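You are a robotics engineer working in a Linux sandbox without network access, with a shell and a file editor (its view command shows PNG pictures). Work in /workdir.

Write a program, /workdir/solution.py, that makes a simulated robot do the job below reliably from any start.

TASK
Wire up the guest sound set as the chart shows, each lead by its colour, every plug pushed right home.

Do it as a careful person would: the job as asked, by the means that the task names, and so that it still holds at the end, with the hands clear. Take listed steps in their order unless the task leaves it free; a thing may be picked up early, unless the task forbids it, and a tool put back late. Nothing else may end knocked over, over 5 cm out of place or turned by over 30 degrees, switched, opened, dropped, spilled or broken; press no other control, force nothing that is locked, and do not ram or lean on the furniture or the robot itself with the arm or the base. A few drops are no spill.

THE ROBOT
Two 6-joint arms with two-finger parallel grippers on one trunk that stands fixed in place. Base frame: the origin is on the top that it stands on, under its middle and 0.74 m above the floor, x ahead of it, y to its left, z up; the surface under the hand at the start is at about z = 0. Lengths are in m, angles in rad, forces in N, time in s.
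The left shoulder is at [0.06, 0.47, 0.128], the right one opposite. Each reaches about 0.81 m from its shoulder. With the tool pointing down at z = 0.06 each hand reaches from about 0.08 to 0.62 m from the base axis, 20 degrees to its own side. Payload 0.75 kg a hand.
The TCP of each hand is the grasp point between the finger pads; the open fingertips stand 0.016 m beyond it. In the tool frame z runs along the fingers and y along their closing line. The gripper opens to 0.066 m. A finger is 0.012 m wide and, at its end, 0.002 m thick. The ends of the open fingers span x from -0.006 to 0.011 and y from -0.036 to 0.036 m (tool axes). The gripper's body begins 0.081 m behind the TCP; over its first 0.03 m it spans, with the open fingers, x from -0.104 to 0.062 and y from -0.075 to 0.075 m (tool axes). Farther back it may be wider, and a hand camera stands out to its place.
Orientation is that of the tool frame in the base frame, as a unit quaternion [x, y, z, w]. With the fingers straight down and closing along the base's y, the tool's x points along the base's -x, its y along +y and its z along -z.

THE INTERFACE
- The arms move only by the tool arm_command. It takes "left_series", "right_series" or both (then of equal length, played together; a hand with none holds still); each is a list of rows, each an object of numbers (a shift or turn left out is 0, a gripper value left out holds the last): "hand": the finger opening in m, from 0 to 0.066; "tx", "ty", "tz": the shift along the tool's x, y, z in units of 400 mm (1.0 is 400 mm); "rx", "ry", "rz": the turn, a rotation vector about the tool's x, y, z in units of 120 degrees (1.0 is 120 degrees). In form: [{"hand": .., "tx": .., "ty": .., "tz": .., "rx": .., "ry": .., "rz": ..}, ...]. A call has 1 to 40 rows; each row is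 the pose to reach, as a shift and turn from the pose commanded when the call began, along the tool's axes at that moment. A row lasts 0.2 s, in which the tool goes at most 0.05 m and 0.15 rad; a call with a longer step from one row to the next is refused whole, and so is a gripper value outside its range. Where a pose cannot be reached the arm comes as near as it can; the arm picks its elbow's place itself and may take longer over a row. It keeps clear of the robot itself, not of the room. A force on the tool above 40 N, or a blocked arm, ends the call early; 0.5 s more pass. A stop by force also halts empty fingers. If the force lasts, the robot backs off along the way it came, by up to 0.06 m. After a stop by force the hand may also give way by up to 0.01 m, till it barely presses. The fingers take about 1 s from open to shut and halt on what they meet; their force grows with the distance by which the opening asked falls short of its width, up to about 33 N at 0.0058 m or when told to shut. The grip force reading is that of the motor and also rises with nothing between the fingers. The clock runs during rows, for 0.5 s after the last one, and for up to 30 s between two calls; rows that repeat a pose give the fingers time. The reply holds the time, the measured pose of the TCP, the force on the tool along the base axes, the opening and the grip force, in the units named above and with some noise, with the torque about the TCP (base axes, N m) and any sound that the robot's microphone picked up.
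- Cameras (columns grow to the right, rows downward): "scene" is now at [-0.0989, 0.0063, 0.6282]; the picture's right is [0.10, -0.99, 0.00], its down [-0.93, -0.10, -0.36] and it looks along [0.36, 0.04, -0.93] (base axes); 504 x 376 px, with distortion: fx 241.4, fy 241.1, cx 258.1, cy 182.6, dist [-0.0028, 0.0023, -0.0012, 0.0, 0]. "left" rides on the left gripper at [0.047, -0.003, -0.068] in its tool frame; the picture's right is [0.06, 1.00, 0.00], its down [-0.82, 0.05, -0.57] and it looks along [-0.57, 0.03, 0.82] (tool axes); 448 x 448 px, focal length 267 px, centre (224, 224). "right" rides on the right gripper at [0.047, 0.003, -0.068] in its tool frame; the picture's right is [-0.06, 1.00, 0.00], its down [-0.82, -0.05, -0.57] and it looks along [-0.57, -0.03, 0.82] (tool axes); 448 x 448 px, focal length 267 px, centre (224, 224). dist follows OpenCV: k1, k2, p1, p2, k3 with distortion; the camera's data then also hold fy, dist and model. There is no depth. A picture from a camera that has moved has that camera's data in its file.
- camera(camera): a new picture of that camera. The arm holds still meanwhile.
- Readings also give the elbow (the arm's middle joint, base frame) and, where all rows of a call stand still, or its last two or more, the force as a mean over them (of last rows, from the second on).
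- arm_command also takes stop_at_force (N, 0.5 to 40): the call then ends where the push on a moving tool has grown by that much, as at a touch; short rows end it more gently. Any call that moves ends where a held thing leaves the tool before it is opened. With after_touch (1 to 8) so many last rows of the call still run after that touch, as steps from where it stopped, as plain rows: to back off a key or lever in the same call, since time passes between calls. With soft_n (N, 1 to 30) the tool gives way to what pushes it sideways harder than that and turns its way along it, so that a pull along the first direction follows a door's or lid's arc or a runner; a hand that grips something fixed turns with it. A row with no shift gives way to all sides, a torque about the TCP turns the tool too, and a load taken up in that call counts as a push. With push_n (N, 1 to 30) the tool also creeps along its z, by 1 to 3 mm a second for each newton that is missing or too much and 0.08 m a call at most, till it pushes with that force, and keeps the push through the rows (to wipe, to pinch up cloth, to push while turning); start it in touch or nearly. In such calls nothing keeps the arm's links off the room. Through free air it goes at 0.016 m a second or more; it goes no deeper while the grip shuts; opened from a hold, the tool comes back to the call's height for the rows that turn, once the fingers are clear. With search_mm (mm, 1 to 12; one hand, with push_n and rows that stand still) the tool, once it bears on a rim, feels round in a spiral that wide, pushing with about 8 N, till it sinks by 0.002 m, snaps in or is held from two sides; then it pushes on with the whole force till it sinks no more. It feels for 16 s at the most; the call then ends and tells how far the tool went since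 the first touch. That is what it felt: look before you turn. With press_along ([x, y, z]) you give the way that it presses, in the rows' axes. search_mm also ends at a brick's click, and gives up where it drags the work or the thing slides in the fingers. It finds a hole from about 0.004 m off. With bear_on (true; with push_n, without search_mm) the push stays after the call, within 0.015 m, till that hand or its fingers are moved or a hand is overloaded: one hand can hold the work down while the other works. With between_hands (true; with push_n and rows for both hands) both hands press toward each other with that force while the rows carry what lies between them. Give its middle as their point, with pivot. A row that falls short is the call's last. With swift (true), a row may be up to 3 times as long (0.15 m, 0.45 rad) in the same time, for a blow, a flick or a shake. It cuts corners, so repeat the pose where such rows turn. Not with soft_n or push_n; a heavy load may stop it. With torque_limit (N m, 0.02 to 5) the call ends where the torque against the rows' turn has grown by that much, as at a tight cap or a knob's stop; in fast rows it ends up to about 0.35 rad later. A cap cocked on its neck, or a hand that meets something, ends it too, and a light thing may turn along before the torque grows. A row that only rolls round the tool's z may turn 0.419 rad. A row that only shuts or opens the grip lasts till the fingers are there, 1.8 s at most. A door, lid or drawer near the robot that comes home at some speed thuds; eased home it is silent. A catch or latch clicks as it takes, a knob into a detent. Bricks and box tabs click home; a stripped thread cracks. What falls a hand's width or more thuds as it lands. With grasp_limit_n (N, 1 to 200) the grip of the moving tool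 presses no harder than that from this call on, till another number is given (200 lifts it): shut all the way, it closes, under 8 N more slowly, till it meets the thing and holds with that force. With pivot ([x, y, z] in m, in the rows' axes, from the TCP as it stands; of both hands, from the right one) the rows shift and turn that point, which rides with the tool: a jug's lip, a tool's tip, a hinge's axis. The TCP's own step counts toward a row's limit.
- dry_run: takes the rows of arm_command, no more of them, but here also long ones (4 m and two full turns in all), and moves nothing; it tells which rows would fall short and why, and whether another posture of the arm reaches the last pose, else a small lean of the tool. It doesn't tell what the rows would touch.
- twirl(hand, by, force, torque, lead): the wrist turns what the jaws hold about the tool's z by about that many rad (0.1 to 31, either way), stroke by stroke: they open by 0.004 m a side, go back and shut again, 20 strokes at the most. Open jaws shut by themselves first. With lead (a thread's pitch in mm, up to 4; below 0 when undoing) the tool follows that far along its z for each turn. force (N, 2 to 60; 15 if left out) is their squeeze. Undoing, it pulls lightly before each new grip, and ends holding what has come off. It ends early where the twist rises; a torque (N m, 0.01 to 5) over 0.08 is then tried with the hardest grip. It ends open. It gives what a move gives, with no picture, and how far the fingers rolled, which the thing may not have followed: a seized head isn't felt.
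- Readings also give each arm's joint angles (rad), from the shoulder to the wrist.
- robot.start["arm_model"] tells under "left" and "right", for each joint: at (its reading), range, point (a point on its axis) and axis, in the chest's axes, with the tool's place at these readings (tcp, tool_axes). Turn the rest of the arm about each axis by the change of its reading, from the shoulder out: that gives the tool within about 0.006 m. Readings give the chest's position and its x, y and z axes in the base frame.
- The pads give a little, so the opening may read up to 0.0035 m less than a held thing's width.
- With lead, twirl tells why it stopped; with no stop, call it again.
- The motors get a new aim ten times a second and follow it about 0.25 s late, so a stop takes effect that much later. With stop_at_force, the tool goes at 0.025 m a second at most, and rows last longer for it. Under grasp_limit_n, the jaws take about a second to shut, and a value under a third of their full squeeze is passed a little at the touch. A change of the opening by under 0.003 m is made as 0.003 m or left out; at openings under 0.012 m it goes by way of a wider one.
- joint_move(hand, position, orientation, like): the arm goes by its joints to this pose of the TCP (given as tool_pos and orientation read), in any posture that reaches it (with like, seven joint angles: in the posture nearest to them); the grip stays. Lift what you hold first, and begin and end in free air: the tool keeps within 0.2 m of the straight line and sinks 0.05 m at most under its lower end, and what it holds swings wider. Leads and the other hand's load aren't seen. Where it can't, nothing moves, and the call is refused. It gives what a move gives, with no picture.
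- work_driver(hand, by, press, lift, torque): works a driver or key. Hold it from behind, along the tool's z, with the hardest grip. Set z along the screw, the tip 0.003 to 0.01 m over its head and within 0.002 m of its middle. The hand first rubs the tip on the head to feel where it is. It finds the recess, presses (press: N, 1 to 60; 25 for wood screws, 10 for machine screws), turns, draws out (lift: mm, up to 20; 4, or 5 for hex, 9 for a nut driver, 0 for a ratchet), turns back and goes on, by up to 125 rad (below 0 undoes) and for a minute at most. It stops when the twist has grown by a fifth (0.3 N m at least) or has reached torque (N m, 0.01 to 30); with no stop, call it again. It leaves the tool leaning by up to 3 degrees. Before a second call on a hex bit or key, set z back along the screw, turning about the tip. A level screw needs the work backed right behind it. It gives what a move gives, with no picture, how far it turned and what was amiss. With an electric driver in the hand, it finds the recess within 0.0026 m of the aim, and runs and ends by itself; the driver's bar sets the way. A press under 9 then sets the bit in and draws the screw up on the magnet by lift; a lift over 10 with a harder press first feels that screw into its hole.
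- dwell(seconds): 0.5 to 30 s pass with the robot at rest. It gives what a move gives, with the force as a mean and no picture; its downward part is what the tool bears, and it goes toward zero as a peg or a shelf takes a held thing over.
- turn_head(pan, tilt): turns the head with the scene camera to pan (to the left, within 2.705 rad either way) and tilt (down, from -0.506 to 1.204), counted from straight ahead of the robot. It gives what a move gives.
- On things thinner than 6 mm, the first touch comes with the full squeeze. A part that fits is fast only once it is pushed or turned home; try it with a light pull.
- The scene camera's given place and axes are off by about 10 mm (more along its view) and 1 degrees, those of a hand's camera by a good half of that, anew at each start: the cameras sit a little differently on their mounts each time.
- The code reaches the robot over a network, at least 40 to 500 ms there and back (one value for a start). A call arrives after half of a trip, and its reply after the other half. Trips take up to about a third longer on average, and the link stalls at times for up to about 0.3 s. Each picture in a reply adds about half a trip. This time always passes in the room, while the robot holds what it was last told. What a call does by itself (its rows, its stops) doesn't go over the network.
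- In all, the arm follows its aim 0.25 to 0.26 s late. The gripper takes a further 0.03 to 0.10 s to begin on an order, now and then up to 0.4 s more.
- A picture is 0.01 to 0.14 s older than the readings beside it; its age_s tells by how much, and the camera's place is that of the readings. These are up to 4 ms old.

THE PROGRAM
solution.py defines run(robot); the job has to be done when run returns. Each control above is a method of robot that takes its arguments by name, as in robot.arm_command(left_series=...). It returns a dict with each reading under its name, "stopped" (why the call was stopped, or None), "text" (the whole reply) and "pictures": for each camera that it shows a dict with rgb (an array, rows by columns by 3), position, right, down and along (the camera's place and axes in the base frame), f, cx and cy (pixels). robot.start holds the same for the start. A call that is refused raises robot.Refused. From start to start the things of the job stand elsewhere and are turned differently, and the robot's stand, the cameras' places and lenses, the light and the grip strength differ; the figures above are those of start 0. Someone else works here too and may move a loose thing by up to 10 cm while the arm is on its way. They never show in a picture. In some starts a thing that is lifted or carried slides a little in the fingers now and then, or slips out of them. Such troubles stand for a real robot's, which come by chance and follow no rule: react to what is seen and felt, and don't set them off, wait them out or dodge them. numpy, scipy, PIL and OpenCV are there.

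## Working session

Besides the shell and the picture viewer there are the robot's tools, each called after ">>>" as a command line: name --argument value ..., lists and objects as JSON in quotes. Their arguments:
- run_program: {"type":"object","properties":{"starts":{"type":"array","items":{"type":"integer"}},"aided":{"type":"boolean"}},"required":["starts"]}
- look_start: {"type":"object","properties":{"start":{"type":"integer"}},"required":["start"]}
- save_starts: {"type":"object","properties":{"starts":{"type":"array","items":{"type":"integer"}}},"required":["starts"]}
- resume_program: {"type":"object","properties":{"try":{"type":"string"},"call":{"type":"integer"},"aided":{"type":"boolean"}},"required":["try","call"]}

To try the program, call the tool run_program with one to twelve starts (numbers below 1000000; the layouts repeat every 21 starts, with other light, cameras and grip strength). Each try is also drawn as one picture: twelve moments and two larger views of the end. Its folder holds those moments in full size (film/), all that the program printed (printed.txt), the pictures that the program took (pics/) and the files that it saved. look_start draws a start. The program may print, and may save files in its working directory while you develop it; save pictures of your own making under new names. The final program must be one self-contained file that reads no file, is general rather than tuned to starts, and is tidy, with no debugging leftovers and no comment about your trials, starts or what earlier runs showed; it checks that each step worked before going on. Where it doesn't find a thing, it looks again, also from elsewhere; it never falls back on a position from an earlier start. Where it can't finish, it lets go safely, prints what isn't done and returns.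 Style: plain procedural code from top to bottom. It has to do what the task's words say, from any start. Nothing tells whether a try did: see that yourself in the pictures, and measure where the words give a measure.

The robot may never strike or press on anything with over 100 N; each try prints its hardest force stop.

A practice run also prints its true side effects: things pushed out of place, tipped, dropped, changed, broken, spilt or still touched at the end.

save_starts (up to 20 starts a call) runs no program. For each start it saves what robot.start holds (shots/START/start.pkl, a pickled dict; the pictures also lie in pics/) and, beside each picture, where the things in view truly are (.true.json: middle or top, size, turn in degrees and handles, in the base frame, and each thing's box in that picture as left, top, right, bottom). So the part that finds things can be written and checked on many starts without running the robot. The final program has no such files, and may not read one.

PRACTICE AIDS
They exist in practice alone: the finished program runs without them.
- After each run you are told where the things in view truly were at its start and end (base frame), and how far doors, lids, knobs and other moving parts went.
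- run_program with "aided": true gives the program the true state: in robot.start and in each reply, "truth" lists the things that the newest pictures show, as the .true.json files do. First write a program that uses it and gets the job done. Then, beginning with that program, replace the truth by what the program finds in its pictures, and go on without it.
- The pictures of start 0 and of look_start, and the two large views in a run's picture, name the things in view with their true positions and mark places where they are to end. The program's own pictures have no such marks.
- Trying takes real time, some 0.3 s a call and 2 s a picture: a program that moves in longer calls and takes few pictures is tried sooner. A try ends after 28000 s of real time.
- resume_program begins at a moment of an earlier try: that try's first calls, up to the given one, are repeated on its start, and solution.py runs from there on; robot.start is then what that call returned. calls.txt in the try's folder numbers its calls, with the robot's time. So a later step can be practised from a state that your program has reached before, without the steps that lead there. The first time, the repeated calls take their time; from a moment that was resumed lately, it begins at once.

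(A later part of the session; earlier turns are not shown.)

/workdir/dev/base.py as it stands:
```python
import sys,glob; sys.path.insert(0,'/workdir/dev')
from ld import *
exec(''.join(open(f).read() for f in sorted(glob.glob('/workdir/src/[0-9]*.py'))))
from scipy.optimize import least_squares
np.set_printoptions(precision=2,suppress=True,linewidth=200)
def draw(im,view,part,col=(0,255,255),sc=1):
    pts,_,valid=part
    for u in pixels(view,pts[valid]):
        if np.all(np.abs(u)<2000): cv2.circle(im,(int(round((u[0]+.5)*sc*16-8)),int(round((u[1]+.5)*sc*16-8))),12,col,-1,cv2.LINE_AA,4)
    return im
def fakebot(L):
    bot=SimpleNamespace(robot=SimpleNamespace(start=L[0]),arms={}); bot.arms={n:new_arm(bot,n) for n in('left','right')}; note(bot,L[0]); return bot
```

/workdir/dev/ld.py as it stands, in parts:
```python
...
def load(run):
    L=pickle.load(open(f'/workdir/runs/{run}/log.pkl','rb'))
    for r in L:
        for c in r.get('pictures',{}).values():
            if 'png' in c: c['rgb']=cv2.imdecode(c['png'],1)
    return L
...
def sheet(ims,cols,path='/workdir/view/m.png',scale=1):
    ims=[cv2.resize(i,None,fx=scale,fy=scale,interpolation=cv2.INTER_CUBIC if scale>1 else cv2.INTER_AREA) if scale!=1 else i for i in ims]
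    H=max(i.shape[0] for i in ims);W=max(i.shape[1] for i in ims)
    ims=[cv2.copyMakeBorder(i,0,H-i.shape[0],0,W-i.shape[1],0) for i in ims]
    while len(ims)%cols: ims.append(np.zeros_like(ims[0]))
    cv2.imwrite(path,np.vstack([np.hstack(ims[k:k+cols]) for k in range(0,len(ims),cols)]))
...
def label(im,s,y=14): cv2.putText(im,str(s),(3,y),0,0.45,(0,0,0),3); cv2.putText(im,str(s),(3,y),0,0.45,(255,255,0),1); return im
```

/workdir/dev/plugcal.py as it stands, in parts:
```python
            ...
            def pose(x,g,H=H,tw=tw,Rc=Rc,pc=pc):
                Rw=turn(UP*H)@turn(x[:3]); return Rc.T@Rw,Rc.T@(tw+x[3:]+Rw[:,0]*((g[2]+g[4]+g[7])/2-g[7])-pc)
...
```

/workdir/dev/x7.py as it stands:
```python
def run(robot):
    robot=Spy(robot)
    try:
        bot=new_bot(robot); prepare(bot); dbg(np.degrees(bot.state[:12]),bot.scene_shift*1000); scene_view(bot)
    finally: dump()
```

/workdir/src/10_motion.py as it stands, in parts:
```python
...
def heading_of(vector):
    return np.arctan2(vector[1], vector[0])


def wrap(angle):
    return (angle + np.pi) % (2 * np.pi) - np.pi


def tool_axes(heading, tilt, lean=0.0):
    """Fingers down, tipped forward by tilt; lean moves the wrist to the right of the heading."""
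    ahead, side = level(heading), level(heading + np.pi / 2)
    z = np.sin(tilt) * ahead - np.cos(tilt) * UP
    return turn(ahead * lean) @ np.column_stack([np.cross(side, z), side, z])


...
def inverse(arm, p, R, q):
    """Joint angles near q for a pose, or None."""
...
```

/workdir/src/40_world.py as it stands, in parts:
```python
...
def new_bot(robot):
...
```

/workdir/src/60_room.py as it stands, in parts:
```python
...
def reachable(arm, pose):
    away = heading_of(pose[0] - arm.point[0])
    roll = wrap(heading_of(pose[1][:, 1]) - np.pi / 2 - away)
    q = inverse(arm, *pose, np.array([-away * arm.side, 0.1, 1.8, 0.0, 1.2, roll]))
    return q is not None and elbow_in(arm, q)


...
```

View /workdir/start0/pics/000_scene.png

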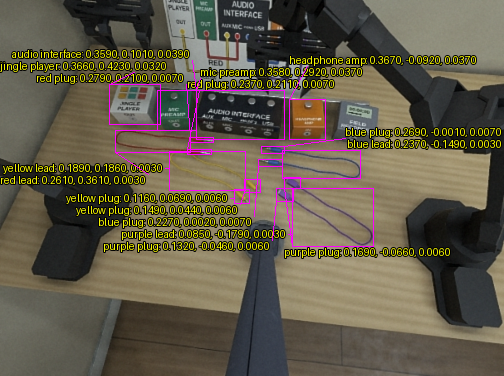

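```bash
cd /workdir && sed -i 's/np.array(\[-away \* arm.side, 0.1, 1.8, 0.0, 1.2, roll\])/np.array([-away * arm.side, 0.1, 1.8, 0.0, 1.2, roll * arm.side])/' src/60_room.py && grep -n "roll \* arm" src/60_room.py && cat dev/mk.sh && dev/mk.sh dev/x7.py && cat > /tmp/t.py <<'E'
exec(open('/workdir/dev/base.py').read())
import pickle
S=pickle.load(open('/workdir/shots/0/start.pkl','rb'))
bot=new_bot(SimpleNamespace(start=S))
for a in bot.arms.values():
    print(a.name,[int(reachable(a,(np.array([.25,.1*a.side,.02]),tool_axes(h,.26)))) for h in np.arange(-3,3.1,.5)])
E
python3 /tmp/t.py; python3 -c "
import json;d=json.load(open('/workdir/shots/0/pics/'+[f for f in __import__('os').listdir('/workdir/shots/0/pics') if 'scene' in f and 'true' in f][0]))
for t in (d if isinstance(d,list) else d.get('things',d)): print(t)"
```

```text
42:    q = inverse(arm, *pose, np.array([-away * arm.side, 0.1, 1.8, 0.0, 1.2, roll * arm.side]))
#!/bin/bash
cd /workdir; cat src/[0-9]*.py dev/logger.py "$@" > solution.py; python3 -m py_compile solution.py && rm -rf __pycache__
left [1, 1, 1, 1, 1, 1, 1, 1, 1, 1, 0, 1, 1]
right [1, 1, 0, 1, 1, 1, 1, 1, 1, 1, 1, 1, 1]
{'name': 'yellow lead', 'centre': [0.189, 0.186, 0.003], 'corners': [[0.131, 0.089, 0.006], [0.164, 0.065, 0.006], [0.235, 0.277, 0.002], [0.206, 0.288, 0.002]], 'top_z': 0.006, 'box': [169, 151, 245, 190]}
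{'name': 'yellow plug', 'centre': [0.116, 0.069, 0.006], 'size': [0.012, 0.012, 0.054], 'yaw': 144.0, 'tilt': 90, 'foot_top_z': [0.0, 0.012], 'box': [234, 189, 249, 203]}
{'name': 'yellow plug', 'centre': [0.149, 0.044, 0.006], 'size': [0.012, 0.012, 0.054], 'yaw': 144.0, 'tilt': 90, 'foot_top_z': [0.0, 0.012], 'box': [244, 179, 260, 192]}
{'name': 'red lead', 'centre': [0.261, 0.361, 0.003], 'corners': [[0.238, 0.244, 0.007], [0.28, 0.243, 0.007], [0.283, 0.46, 0.002], [0.248, 0.462, 0.002]], 'top_z': 0.007, 'box': [115, 130, 190, 152]}
{'name': 'red plug', 'centre': [0.237, 0.211, 0.007], 'size': [0.014, 0.014, 0.07], 'yaw': 179.0, 'tilt': 90, 'foot_top_z': [0.0, 0.014], 'box': [187, 149, 211, 154]}
{'name': 'red plug', 'centre': [0.279, 0.21, 0.007], 'size': [0.014, 0.014, 0.07], 'yaw': 179.0, 'tilt': 90, 'foot_top_z': [0.0, 0.014], 'box': [190, 137, 213, 142]}
{'name': 'blue lead', 'centre': [0.237, -0.149, 0.003], 'corners': [[0.211, -0.248, 0.002], [0.248, -0.247, 0.002], [0.267, -0.034, 0.007], [0.225, -0.031, 0.007]], 'top_z': 0.007, 'box': [282, 150, 360, 178]}
{'name': 'blue plug', 'centre': [0.227, 0.002, 0.007], 'size': [0.014, 0.014, 0.07], 'yaw': -4.0, 'tilt': 90, 'foot_top_z': [0.0, 0.014], 'box': [258, 159, 282, 166]}
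{'name': 'blue plug', 'centre': [0.269, -0.001, 0.007], 'size': [0.014, 0.014, 0.07], 'yaw': -4.0, 'tilt': 90, 'foot_top_z': [0.0, 0.014], 'box': [261, 146, 284, 153]}
{'name': 'purple lead', 'centre': [0.085, -0.179, 0.003], 'corners': [[0.021, -0.252, 0.002], [0.051, -0.276, 0.002], [0.159, -0.086, 0.006], [0.122, -0.066, 0.006]], 'top_z': 0.006, 'box': [292, 188, 373, 246]}
{'name': 'purple plug', 'centre': [0.132, -0.046, 0.006], 'size': [0.018, 0.011, 0.049], 'yaw': -28.0, 'tilt': 90, 'foot_top_z': [0.0, 0.011], 'box': [276, 188, 293, 201]}
{'name': 'purple plug', 'centre': [0.169, -0.066, 0.006], 'size': [0.018, 0.011, 0.049], 'yaw': -28.0, 'tilt': 90, 'foot_top_z': [0.0, 0.011], 'box': [284, 177, 300, 188]}
{'name': 'mic preamp', 'centre': [0.358, 0.292, 0.037], 'size': [0.09, 0.1, 0.074], 'yaw': -83.0, 'tilt': 0, 'foot_top_z': [0.0, 0.074], 'box': [157, 90, 196, 130]}
{'name': 'jingle player', 'centre': [0.366, 0.423, 0.032], 'size': [0.11, 0.1, 0.063], 'yaw': -87.0, 'tilt': 0, 'foot_top_z': [0.0, 0.063], 'box': [109, 84, 160, 124]}
{'name': 'headphone amp', 'centre': [0.367, -0.092, 0.037], 'size': [0.09, 0.1, 0.074], 'yaw': -85.0, 'tilt': 0, 'foot_top_z': [0.0, 0.074], 'box': [289, 99, 325, 139]}
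{'name': 'audio interface', 'centre': [0.359, 0.101, 0.039], 'size': [0.24, 0.1, 0.078], 'yaw': -92.0, 'tilt': 0, 'foot_top_z': [0.0, 0.078], 'box': [196, 90, 284, 139]}
```

>>> run_program --starts '[12,4,15]' --aided true

```text
start 12: the program crashed; ended at 59 s after 29 calls; force stops 0; side effects: none; picture: runs/013_start12/film.png
truly, at the start (base frame, m): yellow lead middle [0.129, 0.25, 0.003]; yellow plug middle [0.134, 0.106, 0.006], turned -170.0 degrees; yellow plug middle [0.175, 0.113, 0.006], turned -170.0 degrees; red lead middle [0.231, 0.188, 0.003]; red plug middle [0.248, 0.038, 0.007], turned -166.0 degrees; red plug middle [0.288, 0.048, 0.007], turned -165.0 degrees; blue lead middle [0.217, -0.299, 0.003]; blue plug middle [0.23, -0.148, 0.007], turned -13.0 degrees; blue plug middle [0.272, -0.157, 0.007], turned -13.0 degrees; purple lead middle [0.107, -0.198, 0.003]; purple plug middle [0.096, -0.057, 0.006], turned -4.0 degrees; purple plug middle [0.138, -0.061, 0.006], turned -4.0 degrees; mic preamp middle [0.322, 0.21, 0.037], turned -88.0 degrees; headphone amp middle [0.359, -0.178, 0.037], turned -99.0 degrees; audio interface middle [0.379, 0.014, 0.039], turned -90.0 degrees; field recorder middle [0.346, -0.313, 0.031], turned -108.0 degrees
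truly, at the end (base frame, m): yellow lead middle [0.129, 0.25, 0.003]; yellow plug middle [0.134, 0.106, 0.006], turned -170.0 degrees; yellow plug middle [0.175, 0.113, 0.006], turned -170.0 degrees; red lead middle [0.231, 0.188, 0.003]; red plug middle [0.248, 0.038, 0.007], turned -166.0 degrees; red plug middle [0.288, 0.048, 0.007], turned -165.0 degrees; blue lead middle [0.217, -0.299, 0.003]; blue plug middle [0.23, -0.148, 0.007], turned -13.0 degrees; blue plug middle [0.272, -0.157, 0.007], turned -13.0 degrees; purple lead middle [0.107, -0.198, 0.003]; purple plug middle [0.096, -0.057, 0.006], turned -4.0 degrees; purple plug middle [0.138, -0.061, 0.006], turned -4.0 degrees; audio interface middle [0.381, 0.014, 0.039], turned -90.0 degrees; headphone amp middle [0.359, -0.178, 0.037], turned -99.0 degrees; field recorder middle [0.346, -0.313, 0.031], turned -108.0 degrees; mic preamp middle [0.381, 0.21, 0.037], turned -90.0 degrees
Traceback (most recent call last):
  File "solution.py", line 957, in run
    bot=new_bot(robot); prepare(bot); dbg(np.degrees(bot.state[:12]),bot.scene_shift*1000); scene_view(bot)
                        ~~~~~~~^^^^^
  File "solution.py", line 905, in prepare
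    seat(bot, arm, bot.boxes[name])
    ~~~~^^^^^^^^^^^^^^^^^^^^^^^^^^^
  File "solution.py", line 941, in g
    try: r=f(*a,**k)
           ~^^^^^^^^
  File "solution.py", line 880, in seat
    travel(bot, arm, pose, gap)
    ~~~~~~^^^^^^^^^^^^^^^^^^^^^
  File "solution.py", line 941, in g
    try: r=f(*a,**k)
           ~^^^^^^^^
  File "solution.py", line 805, in travel
    route = free_route(bot, arm, routes, hand_points(max(arm.gap, grip)))
  File "solution.py", line 783, in free_route
    raise Trouble("the %s hand has no free way" % arm.name)
<run_path>.Trouble: the left hand has no free way

start 4: the program crashed; ended at 20 s after 10 calls; force stops 0; side effects: none; picture: runs/013_start4/film.png
truly, at the start (base frame, m): yellow lead middle [0.099, 0.192, 0.003]; yellow plug middle [0.097, 0.048, 0.006], turned -172.0 degrees; yellow plug middle [0.139, 0.054, 0.006], turned -172.0 degrees; red lead middle [0.219, 0.258, 0.003]; red plug middle [0.219, 0.106, 0.007], turned -172.0 degrees; red plug middle [0.26, 0.112, 0.007], turned -172.0 degrees; blue lead middle [0.297, -0.187, 0.041]; blue plug middle [0.254, -0.06, 0.007], turned -5.0 degrees; blue plug middle [0.297, -0.064, 0.007], turned -5.0 degrees; purple lead middle [0.211, -0.165, 0.003]; purple plug middle [0.131, -0.049, 0.006], turned 26.0 degrees; purple plug middle [0.169, -0.03, 0.006], turned 26.0 degrees; headphone amp middle [0.34, -0.186, 0.037], turned -99.0 degrees; audio interface middle [0.38, 0.01, 0.039], turned -90.0 degrees; wiring chart middle [0.536, -0.045, 0.139], turned -91.0 degrees; mic preamp middle [0.37, 0.199, 0.037], turned -90.0 degrees
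truly, at the end (base frame, m): yellow lead middle [0.099, 0.192, 0.003]; yellow plug middle [0.097, 0.048, 0.006], turned -172.0 degrees; yellow plug middle [0.139, 0.054, 0.006], turned -172.0 degrees; red lead middle [0.219, 0.258, 0.003]; red plug middle [0.219, 0.106, 0.007], turned -172.0 degrees; red plug middle [0.26, 0.112, 0.007], turned -172.0 degrees; blue lead middle [0.297, -0.187, 0.041]; blue plug middle [0.254, -0.06, 0.007], turned -5.0 degrees; blue plug middle [0.297, -0.064, 0.007], turned -5.0 degrees; purple lead middle [0.211, -0.165, 0.003]; purple plug middle [0.131, -0.049, 0.006], turned 26.0 degrees; purple plug middle [0.169, -0.03, 0.006], turned 26.0 degrees; audio interface middle [0.38, 0.01, 0.039], turned -90.0 degrees; mic preamp middle [0.37, 0.199, 0.037], turned -90.0 degrees; headphone amp middle [0.34, -0.186, 0.037], turned -99.0 degrees; field recorder middle [0.365, -0.329, 0.031], turned -100.0 degrees
Traceback (most recent call last):
  File "solution.py", line 957, in run
    bot=new_bot(robot); prepare(bot); dbg(np.degrees(bot.state[:12]),bot.scene_shift*1000); scene_view(bot)
                        ~~~~~~~^^^^^
  File "solution.py", line 902, in prepare
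    survey(bot, arm, bot.boxes[name])
    ~~~~~~^^^^^^^^^^^^^^^^^^^^^^^^^^^
  File "solution.py", line 941, in g
    try: r=f(*a,**k)
           ~^^^^^^^^
  File "solution.py", line 860, in survey
    travel(bot, arm, pose, 0.066)
    ~~~~~~^^^^^^^^^^^^^^^^^^^^^^^
  File "solution.py", line 941, in g
    try: r=f(*a,**k)
           ~^^^^^^^^
  File "solution.py", line 805, in travel
    route = free_route(bot, arm, routes, hand_points(max(arm.gap, grip)))
  File "solution.py", line 783, in free_route
    raise Trouble("the %s hand has no free way" % arm.name)
<run_path>.Trouble: the left hand has no free way

start 15: the program crashed; ended at 27 s after 13 calls; force stops 0; side effects: none; picture: runs/013_start15/film.png
truly, at the start (base frame, m): yellow lead middle [0.128, 0.241, 0.003]; yellow plug middle [0.102, 0.1, 0.006], turned 178.0 degrees; yellow plug middle [0.143, 0.098, 0.006], turned 178.0 degrees; red lead middle [0.226, 0.307, 0.003]; red plug middle [0.216, 0.156, 0.007], turned -176.0 degrees; red plug middle [0.257, 0.159, 0.007], turned -176.0 degrees; blue lead middle [0.208, -0.204, 0.003]; blue plug middle [0.198, -0.05, 0.007], turned -14.0 degrees; blue plug middle [0.239, -0.06, 0.007], turned -14.0 degrees; purple lead middle [0.077, -0.259, 0.003]; purple plug middle [0.128, -0.128, 0.006], turned -30.0 degrees; purple plug middle [0.165, -0.149, 0.006], turned -30.0 degrees; mic preamp middle [0.363, 0.205, 0.037], turned -91.0 degrees; headphone amp middle [0.346, -0.19, 0.037], turned -92.0 degrees; audio interface middle [0.361, 0.018, 0.039], turned -86.0 degrees; jingle player middle [0.326, 0.331, 0.032], turned -97.0 degrees
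truly, at the end (base frame, m): yellow lead middle [0.128, 0.241, 0.003]; yellow plug middle [0.102, 0.1, 0.006], turned 178.0 degrees; yellow plug middle [0.143, 0.098, 0.006], turned 178.0 degrees; red lead middle [0.226, 0.307, 0.003]; red plug middle [0.216, 0.156, 0.007], turned -176.0 degrees; red plug middle [0.257, 0.159, 0.007], turned -176.0 degrees; blue lead middle [0.208, -0.204, 0.003]; blue plug middle [0.198, -0.05, 0.007], turned -14.0 degrees; blue plug middle [0.239, -0.06, 0.007], turned -14.0 degrees; purple lead middle [0.077, -0.259, 0.003]; purple plug middle [0.128, -0.128, 0.006], turned -30.0 degrees; purple plug middle [0.165, -0.149, 0.006], turned -30.0 degrees; jingle player middle [0.326, 0.331, 0.032], turned -97.0 degrees; field recorder middle [0.366, -0.323, 0.031], turned -96.0 degrees; mic preamp middle [0.363, 0.205, 0.037], turned -91.0 degrees; headphone amp middle [0.346, -0.19, 0.037], turned -92.0 degrees
Traceback (most recent call last):
  File "solution.py", line 957, in run
    bot=new_bot(robot); prepare(bot); dbg(np.degrees(bot.state[:12]),bot.scene_shift*1000); scene_view(bot)
                        ~~~~~~~^^^^^
  File "solution.py", line 902, in prepare
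    survey(bot, arm, bot.boxes[name])
    ~~~~~~^^^^^^^^^^^^^^^^^^^^^^^^^^^
  File "solution.py", line 941, in g
    try: r=f(*a,**k)
           ~^^^^^^^^
  File "solution.py", line 865, in survey
    raise Trouble("the %s is not to be found" % box.name)
<run_path>.Trouble: the jingle player is not to be found
```

```bash
cd /workdir && for s in 12 4 15; do echo == $s; cat runs/013_start$s/dbg.txt; done; python3 dev/show.py 013_start15 4 1
```

```text
== 12
[8] see_box mic preamp True ((73, 74), (28, 28), (12, 12)) 2.3 [269.1 208.8   2.1]
[10] see_box audio interface True ((55, 66), (56, 56), (24, 24)) 0.9 [326.7  16.   -0.6]
[12] see_box jingle player True ((60, 60), (27, 28), (12, 12)) 1.5 [311.3 328.9   3.6]
[12] SEAT mic preamp
[14]  press 17 [269.6 213.2  29.5] [-8.8  3.2  0. ]
[15]  press 17 [290.6 214.4  28.7] [-7.9  3.1  0.6]
[16]  press 17 [312.4 216.1  28.5] [-9.3  3.9  1. ]
[17]  press 17 [319.6 213.2  23.3] [-18.5   3.7   1.2]
[18]  press 17 [319.5 212.9  21.9] [-20.5   3.8   0.7]
[22] see_box mic preamp True ((70, 74), (28, 28), (12, 12)) 0.5 [327.6 210.3  -1. ]
[22] SEAT audio interface
[24]  press 28 [317.6   5.7  27.2] [-10.9   6.7   0.5]
[25]  press 28 [319.1  -9.   21.8] [-21.4   7.6   0.6]
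[29] see_box audio interface True ((59, 68), (68, 68), (29, 29)) 2.0 [327.5  11.9  -1.8]
[29] SEAT jingle player
[29] TROUBLE in travel the left hand has no free way
[29] TROUBLE in seat the left hand has no free way
== 4
[8] see_box mic preamp True ((68, 74), (28, 28), (12, 12)) 1.5 [322.5 203.3   1.4]
[10] see_box audio interface True ((73, 86), (56, 56), (24, 24)) 0.6 [334.8  12.6   1.5]
[10] TROUBLE in travel the left hand has no free way
[10] TROUBLE in survey the left hand has no free way
== 15
[8] see_box mic preamp True ((68, 74), (28, 28), (12, 12)) 1.6 [311.9 206.   -0.8]
[10] see_box audio interface True ((60, 70), (56, 56), (24, 24)) 0.6 [307.7  13.9   3.5]
[13] TROUBLE in survey the jingle player is not to be found
[(4, ''), (6, ''), (8, 'mic pr'), (10, 'audio'), (13, '')]
```

```bash
cd /workdir && cat > /tmp/t.py <<'E'
exec(open('/workdir/dev/base.py').read())
import pickle
S=pickle.load(open('/workdir/shots/0/start.pkl','rb'))
bot=new_bot(SimpleNamespace(start=S)); arm=bot.arms['left']
def el(pose):
    away = heading_of(pose[0] - arm.point[0]); roll = wrap(heading_of(pose[1][:, 1]) - np.pi / 2 - away)
    q = inverse(arm, *pose, np.array([-away * arm.side, 0.1, 1.8, 0.0, 1.2, roll * arm.side]))
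    return -1 if q is None else int(1000*(0.3 * np.sin(-q[1]) * np.sin(q[0]) + 0.057 * abs(np.cos(q[0]))))
for tilt,lean in((15,0),(15,10),(0,0),(-10,0),(0,15),(27,0)):
  print('tilt',tilt,'lean',lean)
  for x in (.2,.24,.28,.32):
    print('  x',x,[[el((np.array([x,y,z]),tool_axes(0,np.radians(tilt),np.radians(lean)))) for y in (.2,.27,.33,.38,.43)] for z in (.03,.08,.13)])
import json,glob
for s in range(20):
    for f in glob.glob(f'/workdir/shots/{s}/pics/*scene*.true.json'):
        d=json.load(open(f)); d=d if isinstance(d,list) else d['things']
        print(s,[(t['name'][:3],t['centre'][:2]) for t in d if t['name'] in('jingle player','mic preamp','field recorder','audio interface')],end=' ')
    print()
E
python3 /tmp/t.py
```

```text
tilt 15 lean 0
  x 0.2 [[13, 71, 121, 150, 131], [45, 107, 156, 177, 144], [68, 130, 174, 189, 149]]
  x 0.24 [[9, 60, 98, 113, 97], [38, 92, 128, 137, 108], [59, 113, 146, 149, 114]]
  x 0.28 [[2, 47, 77, 88, 78], [28, 75, 102, 107, 87], [47, 94, 118, 118, 93]]
  x 0.32 [[-5, 35, 60, 70, 67], [17, 58, 80, 85, 74], [34, 74, 94, 95, 79]]
tilt 15 lean 10
  x 0.2 [[-15, 41, 91, 130, 149], [14, 76, 128, 164, 174], [36, 100, 150, 182, 184]]
  x 0.24 [[-17, 34, 76, 103, 111], [10, 65, 108, 133, 131], [30, 87, 129, 149, 142]]
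  x 0.28 [[-22, 25, 60, 81, 86], [2, 52, 88, 105, 102], [21, 72, 106, 120, 112]]
  x 0.32 [[-28, 15, 46, 63, 69], [-6, 38, 69, 83, 82], [10, 56, 85, 96, 91]]
tilt 0 lean 0
  x 0.2 [[11, 61, 96, 109, 92], [39, 90, 123, 129, 102], [58, 110, 139, 140, 107]]
  x 0.24 [[4, 48, 75, 85, 75], [28, 73, 98, 101, 84], [46, 90, 112, 112, 88]]
  x 0.28 [[-4, 34, 59, 68, 65], [16, 56, 77, 81, 72], [32, 71, 89, 90, 76]]
  x 0.32 [[-13, 23, 45, 56, 59], [4, 40, 60, 67, 64], [18, 53, 71, 74, 67]]
tilt -10 lean 0
  x 0.2 [[3, 48, 76, 86, 76], [28, 74, 100, 104, 85], [46, 92, 115, 114, 90]]
  x 0.24 [[-4, 35, 59, 69, 66], [17, 57, 79, 83, 73], [33, 72, 92, 92, 77]]
  x 0.28 [[-13, 23, 46, 57, 59], [5, 41, 62, 68, 64], [19, 55, 73, 76, 68]]
  x 0.32 [[-21, 13, 35, 48, 54], [-5, 28, 48, 57, 59], [5, 39, 57, 63, 62]]
tilt 0 lean 15
  x 0.2 [[-30, 20, 62, 91, 105], [-5, 50, 93, 119, 127], [13, 70, 113, 137, 140]]
  x 0.24 [[-35, 12, 48, 71, 82], [-12, 38, 74, 95, 100], [5, 56, 92, 110, 111]]
  x 0.28 [[-40, 3, 35, 55, 65], [-20, 25, 57, 74, 80], [-5, 41, 72, 88, 90]]
  x 0.32 [[-47, -5, 24, 42, 54], [-29, 13, 42, 58, 65], [-16, 27, 55, 69, 74]]
tilt 27 lean 0
  x 0.2 [[1, 62, 122, 175, 187], [38, 106, 168, 213, 205], [65, 134, 192, 228, 209]]
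  x 0.24 [[1, 58, 106, 136, 123], [36, 98, 146, 170, 140], [62, 124, 169, 185, 147]]
  x 0.28 [[-1, 48, 86, 103, 91], [30, 83, 120, 130, 105], [54, 107, 141, 145, 112]]
  x 0.32 [[-6, 37, 67, 80, 74], [21, 67, 95, 101, 85], [42, 88, 113, 115, 91]]
0 [('mic', [0.358, 0.292]), ('jin', [0.366, 0.423]), ('aud', [0.359, 0.101])] 
1 [('mic', [0.368, 0.203]), ('jin', [0.343, 0.333]), ('fie', [0.38, -0.315])] 
2 [('aud', [0.48, 0.06]), ('mic', [0.448, 0.25]), ('fie', [0.471, -0.261])] 
3 [('aud', [0.38, 0.06]), ('mic', [0.356, 0.259])] 
4 [('aud', [0.38, 0.01]), ('mic', [0.37, 0.199])] 
5 [('mic', [0.43, 0.205]), ('aud', [0.401, 0.015]), ('fie', [0.409, -0.317])] 
6 [('aud', [0.38, 0.11]), ('mic', [0.355, 0.309]), ('jin', [0.38, 0.435])] 
7 [('mic', [0.464, 0.209]), ('aud', [0.48, 0.01]), ('fie', [0.458, -0.311])] 
8 [('mic', [0.403, 0.198]), ('fie', [0.382, -0.315]), ('aud', [0.424, 0.003])] 
9 [('mic', [0.386, 0.25]), ('jin', [0.4, 0.393]), ('aud', [0.418, 0.06])] 
10 [('mic', [0.38, 0.205]), ('aud', [0.348, 0.017])] 
11 [('mic', [0.358, 0.196]), ('aud', [0.346, 0.008])] 
12 [('mic', [0.322, 0.21]), ('aud', [0.379, 0.014]), ('fie', [0.346, -0.313])] 
13 [('mic', [0.368, 0.188]), ('aud', [0.379, 0.006]), ('jin', [0.354, 0.314])] 
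14 [('mic', [0.333, 0.211]), ('aud', [0.354, 0.015])] 
15 [('mic', [0.363, 0.205]), ('aud', [0.361, 0.018]), ('jin', [0.326, 0.331])] 
16 [('mic', [0.38, 0.205]), ('aud', [0.343, 0.01]), ('fie', [0.338, -0.325])] 
17 [('mic', [0.368, 0.206]), ('aud', [0.352, 0.011]), ('fie', [0.351, -0.315])] 
18 [('mic', [0.369, 0.197]), ('aud', [0.339, 0.008])] 
19 [('mic', [0.358, 0.21]), ('aud', [0.355, 0.018])] 
```

```bash
cd /workdir && cat > /tmp/t.py <<'E'
exec(open('/workdir/dev/base.py').read())
ims=[label(cv2.imread(glob.glob(f'/workdir/shots/{s}/pics/*scene.png')[0]),s) for s in range(20)]
sheet(ims,4,scale=.85)
E
python3 /tmp/t.py
```

```text
(no output)
```

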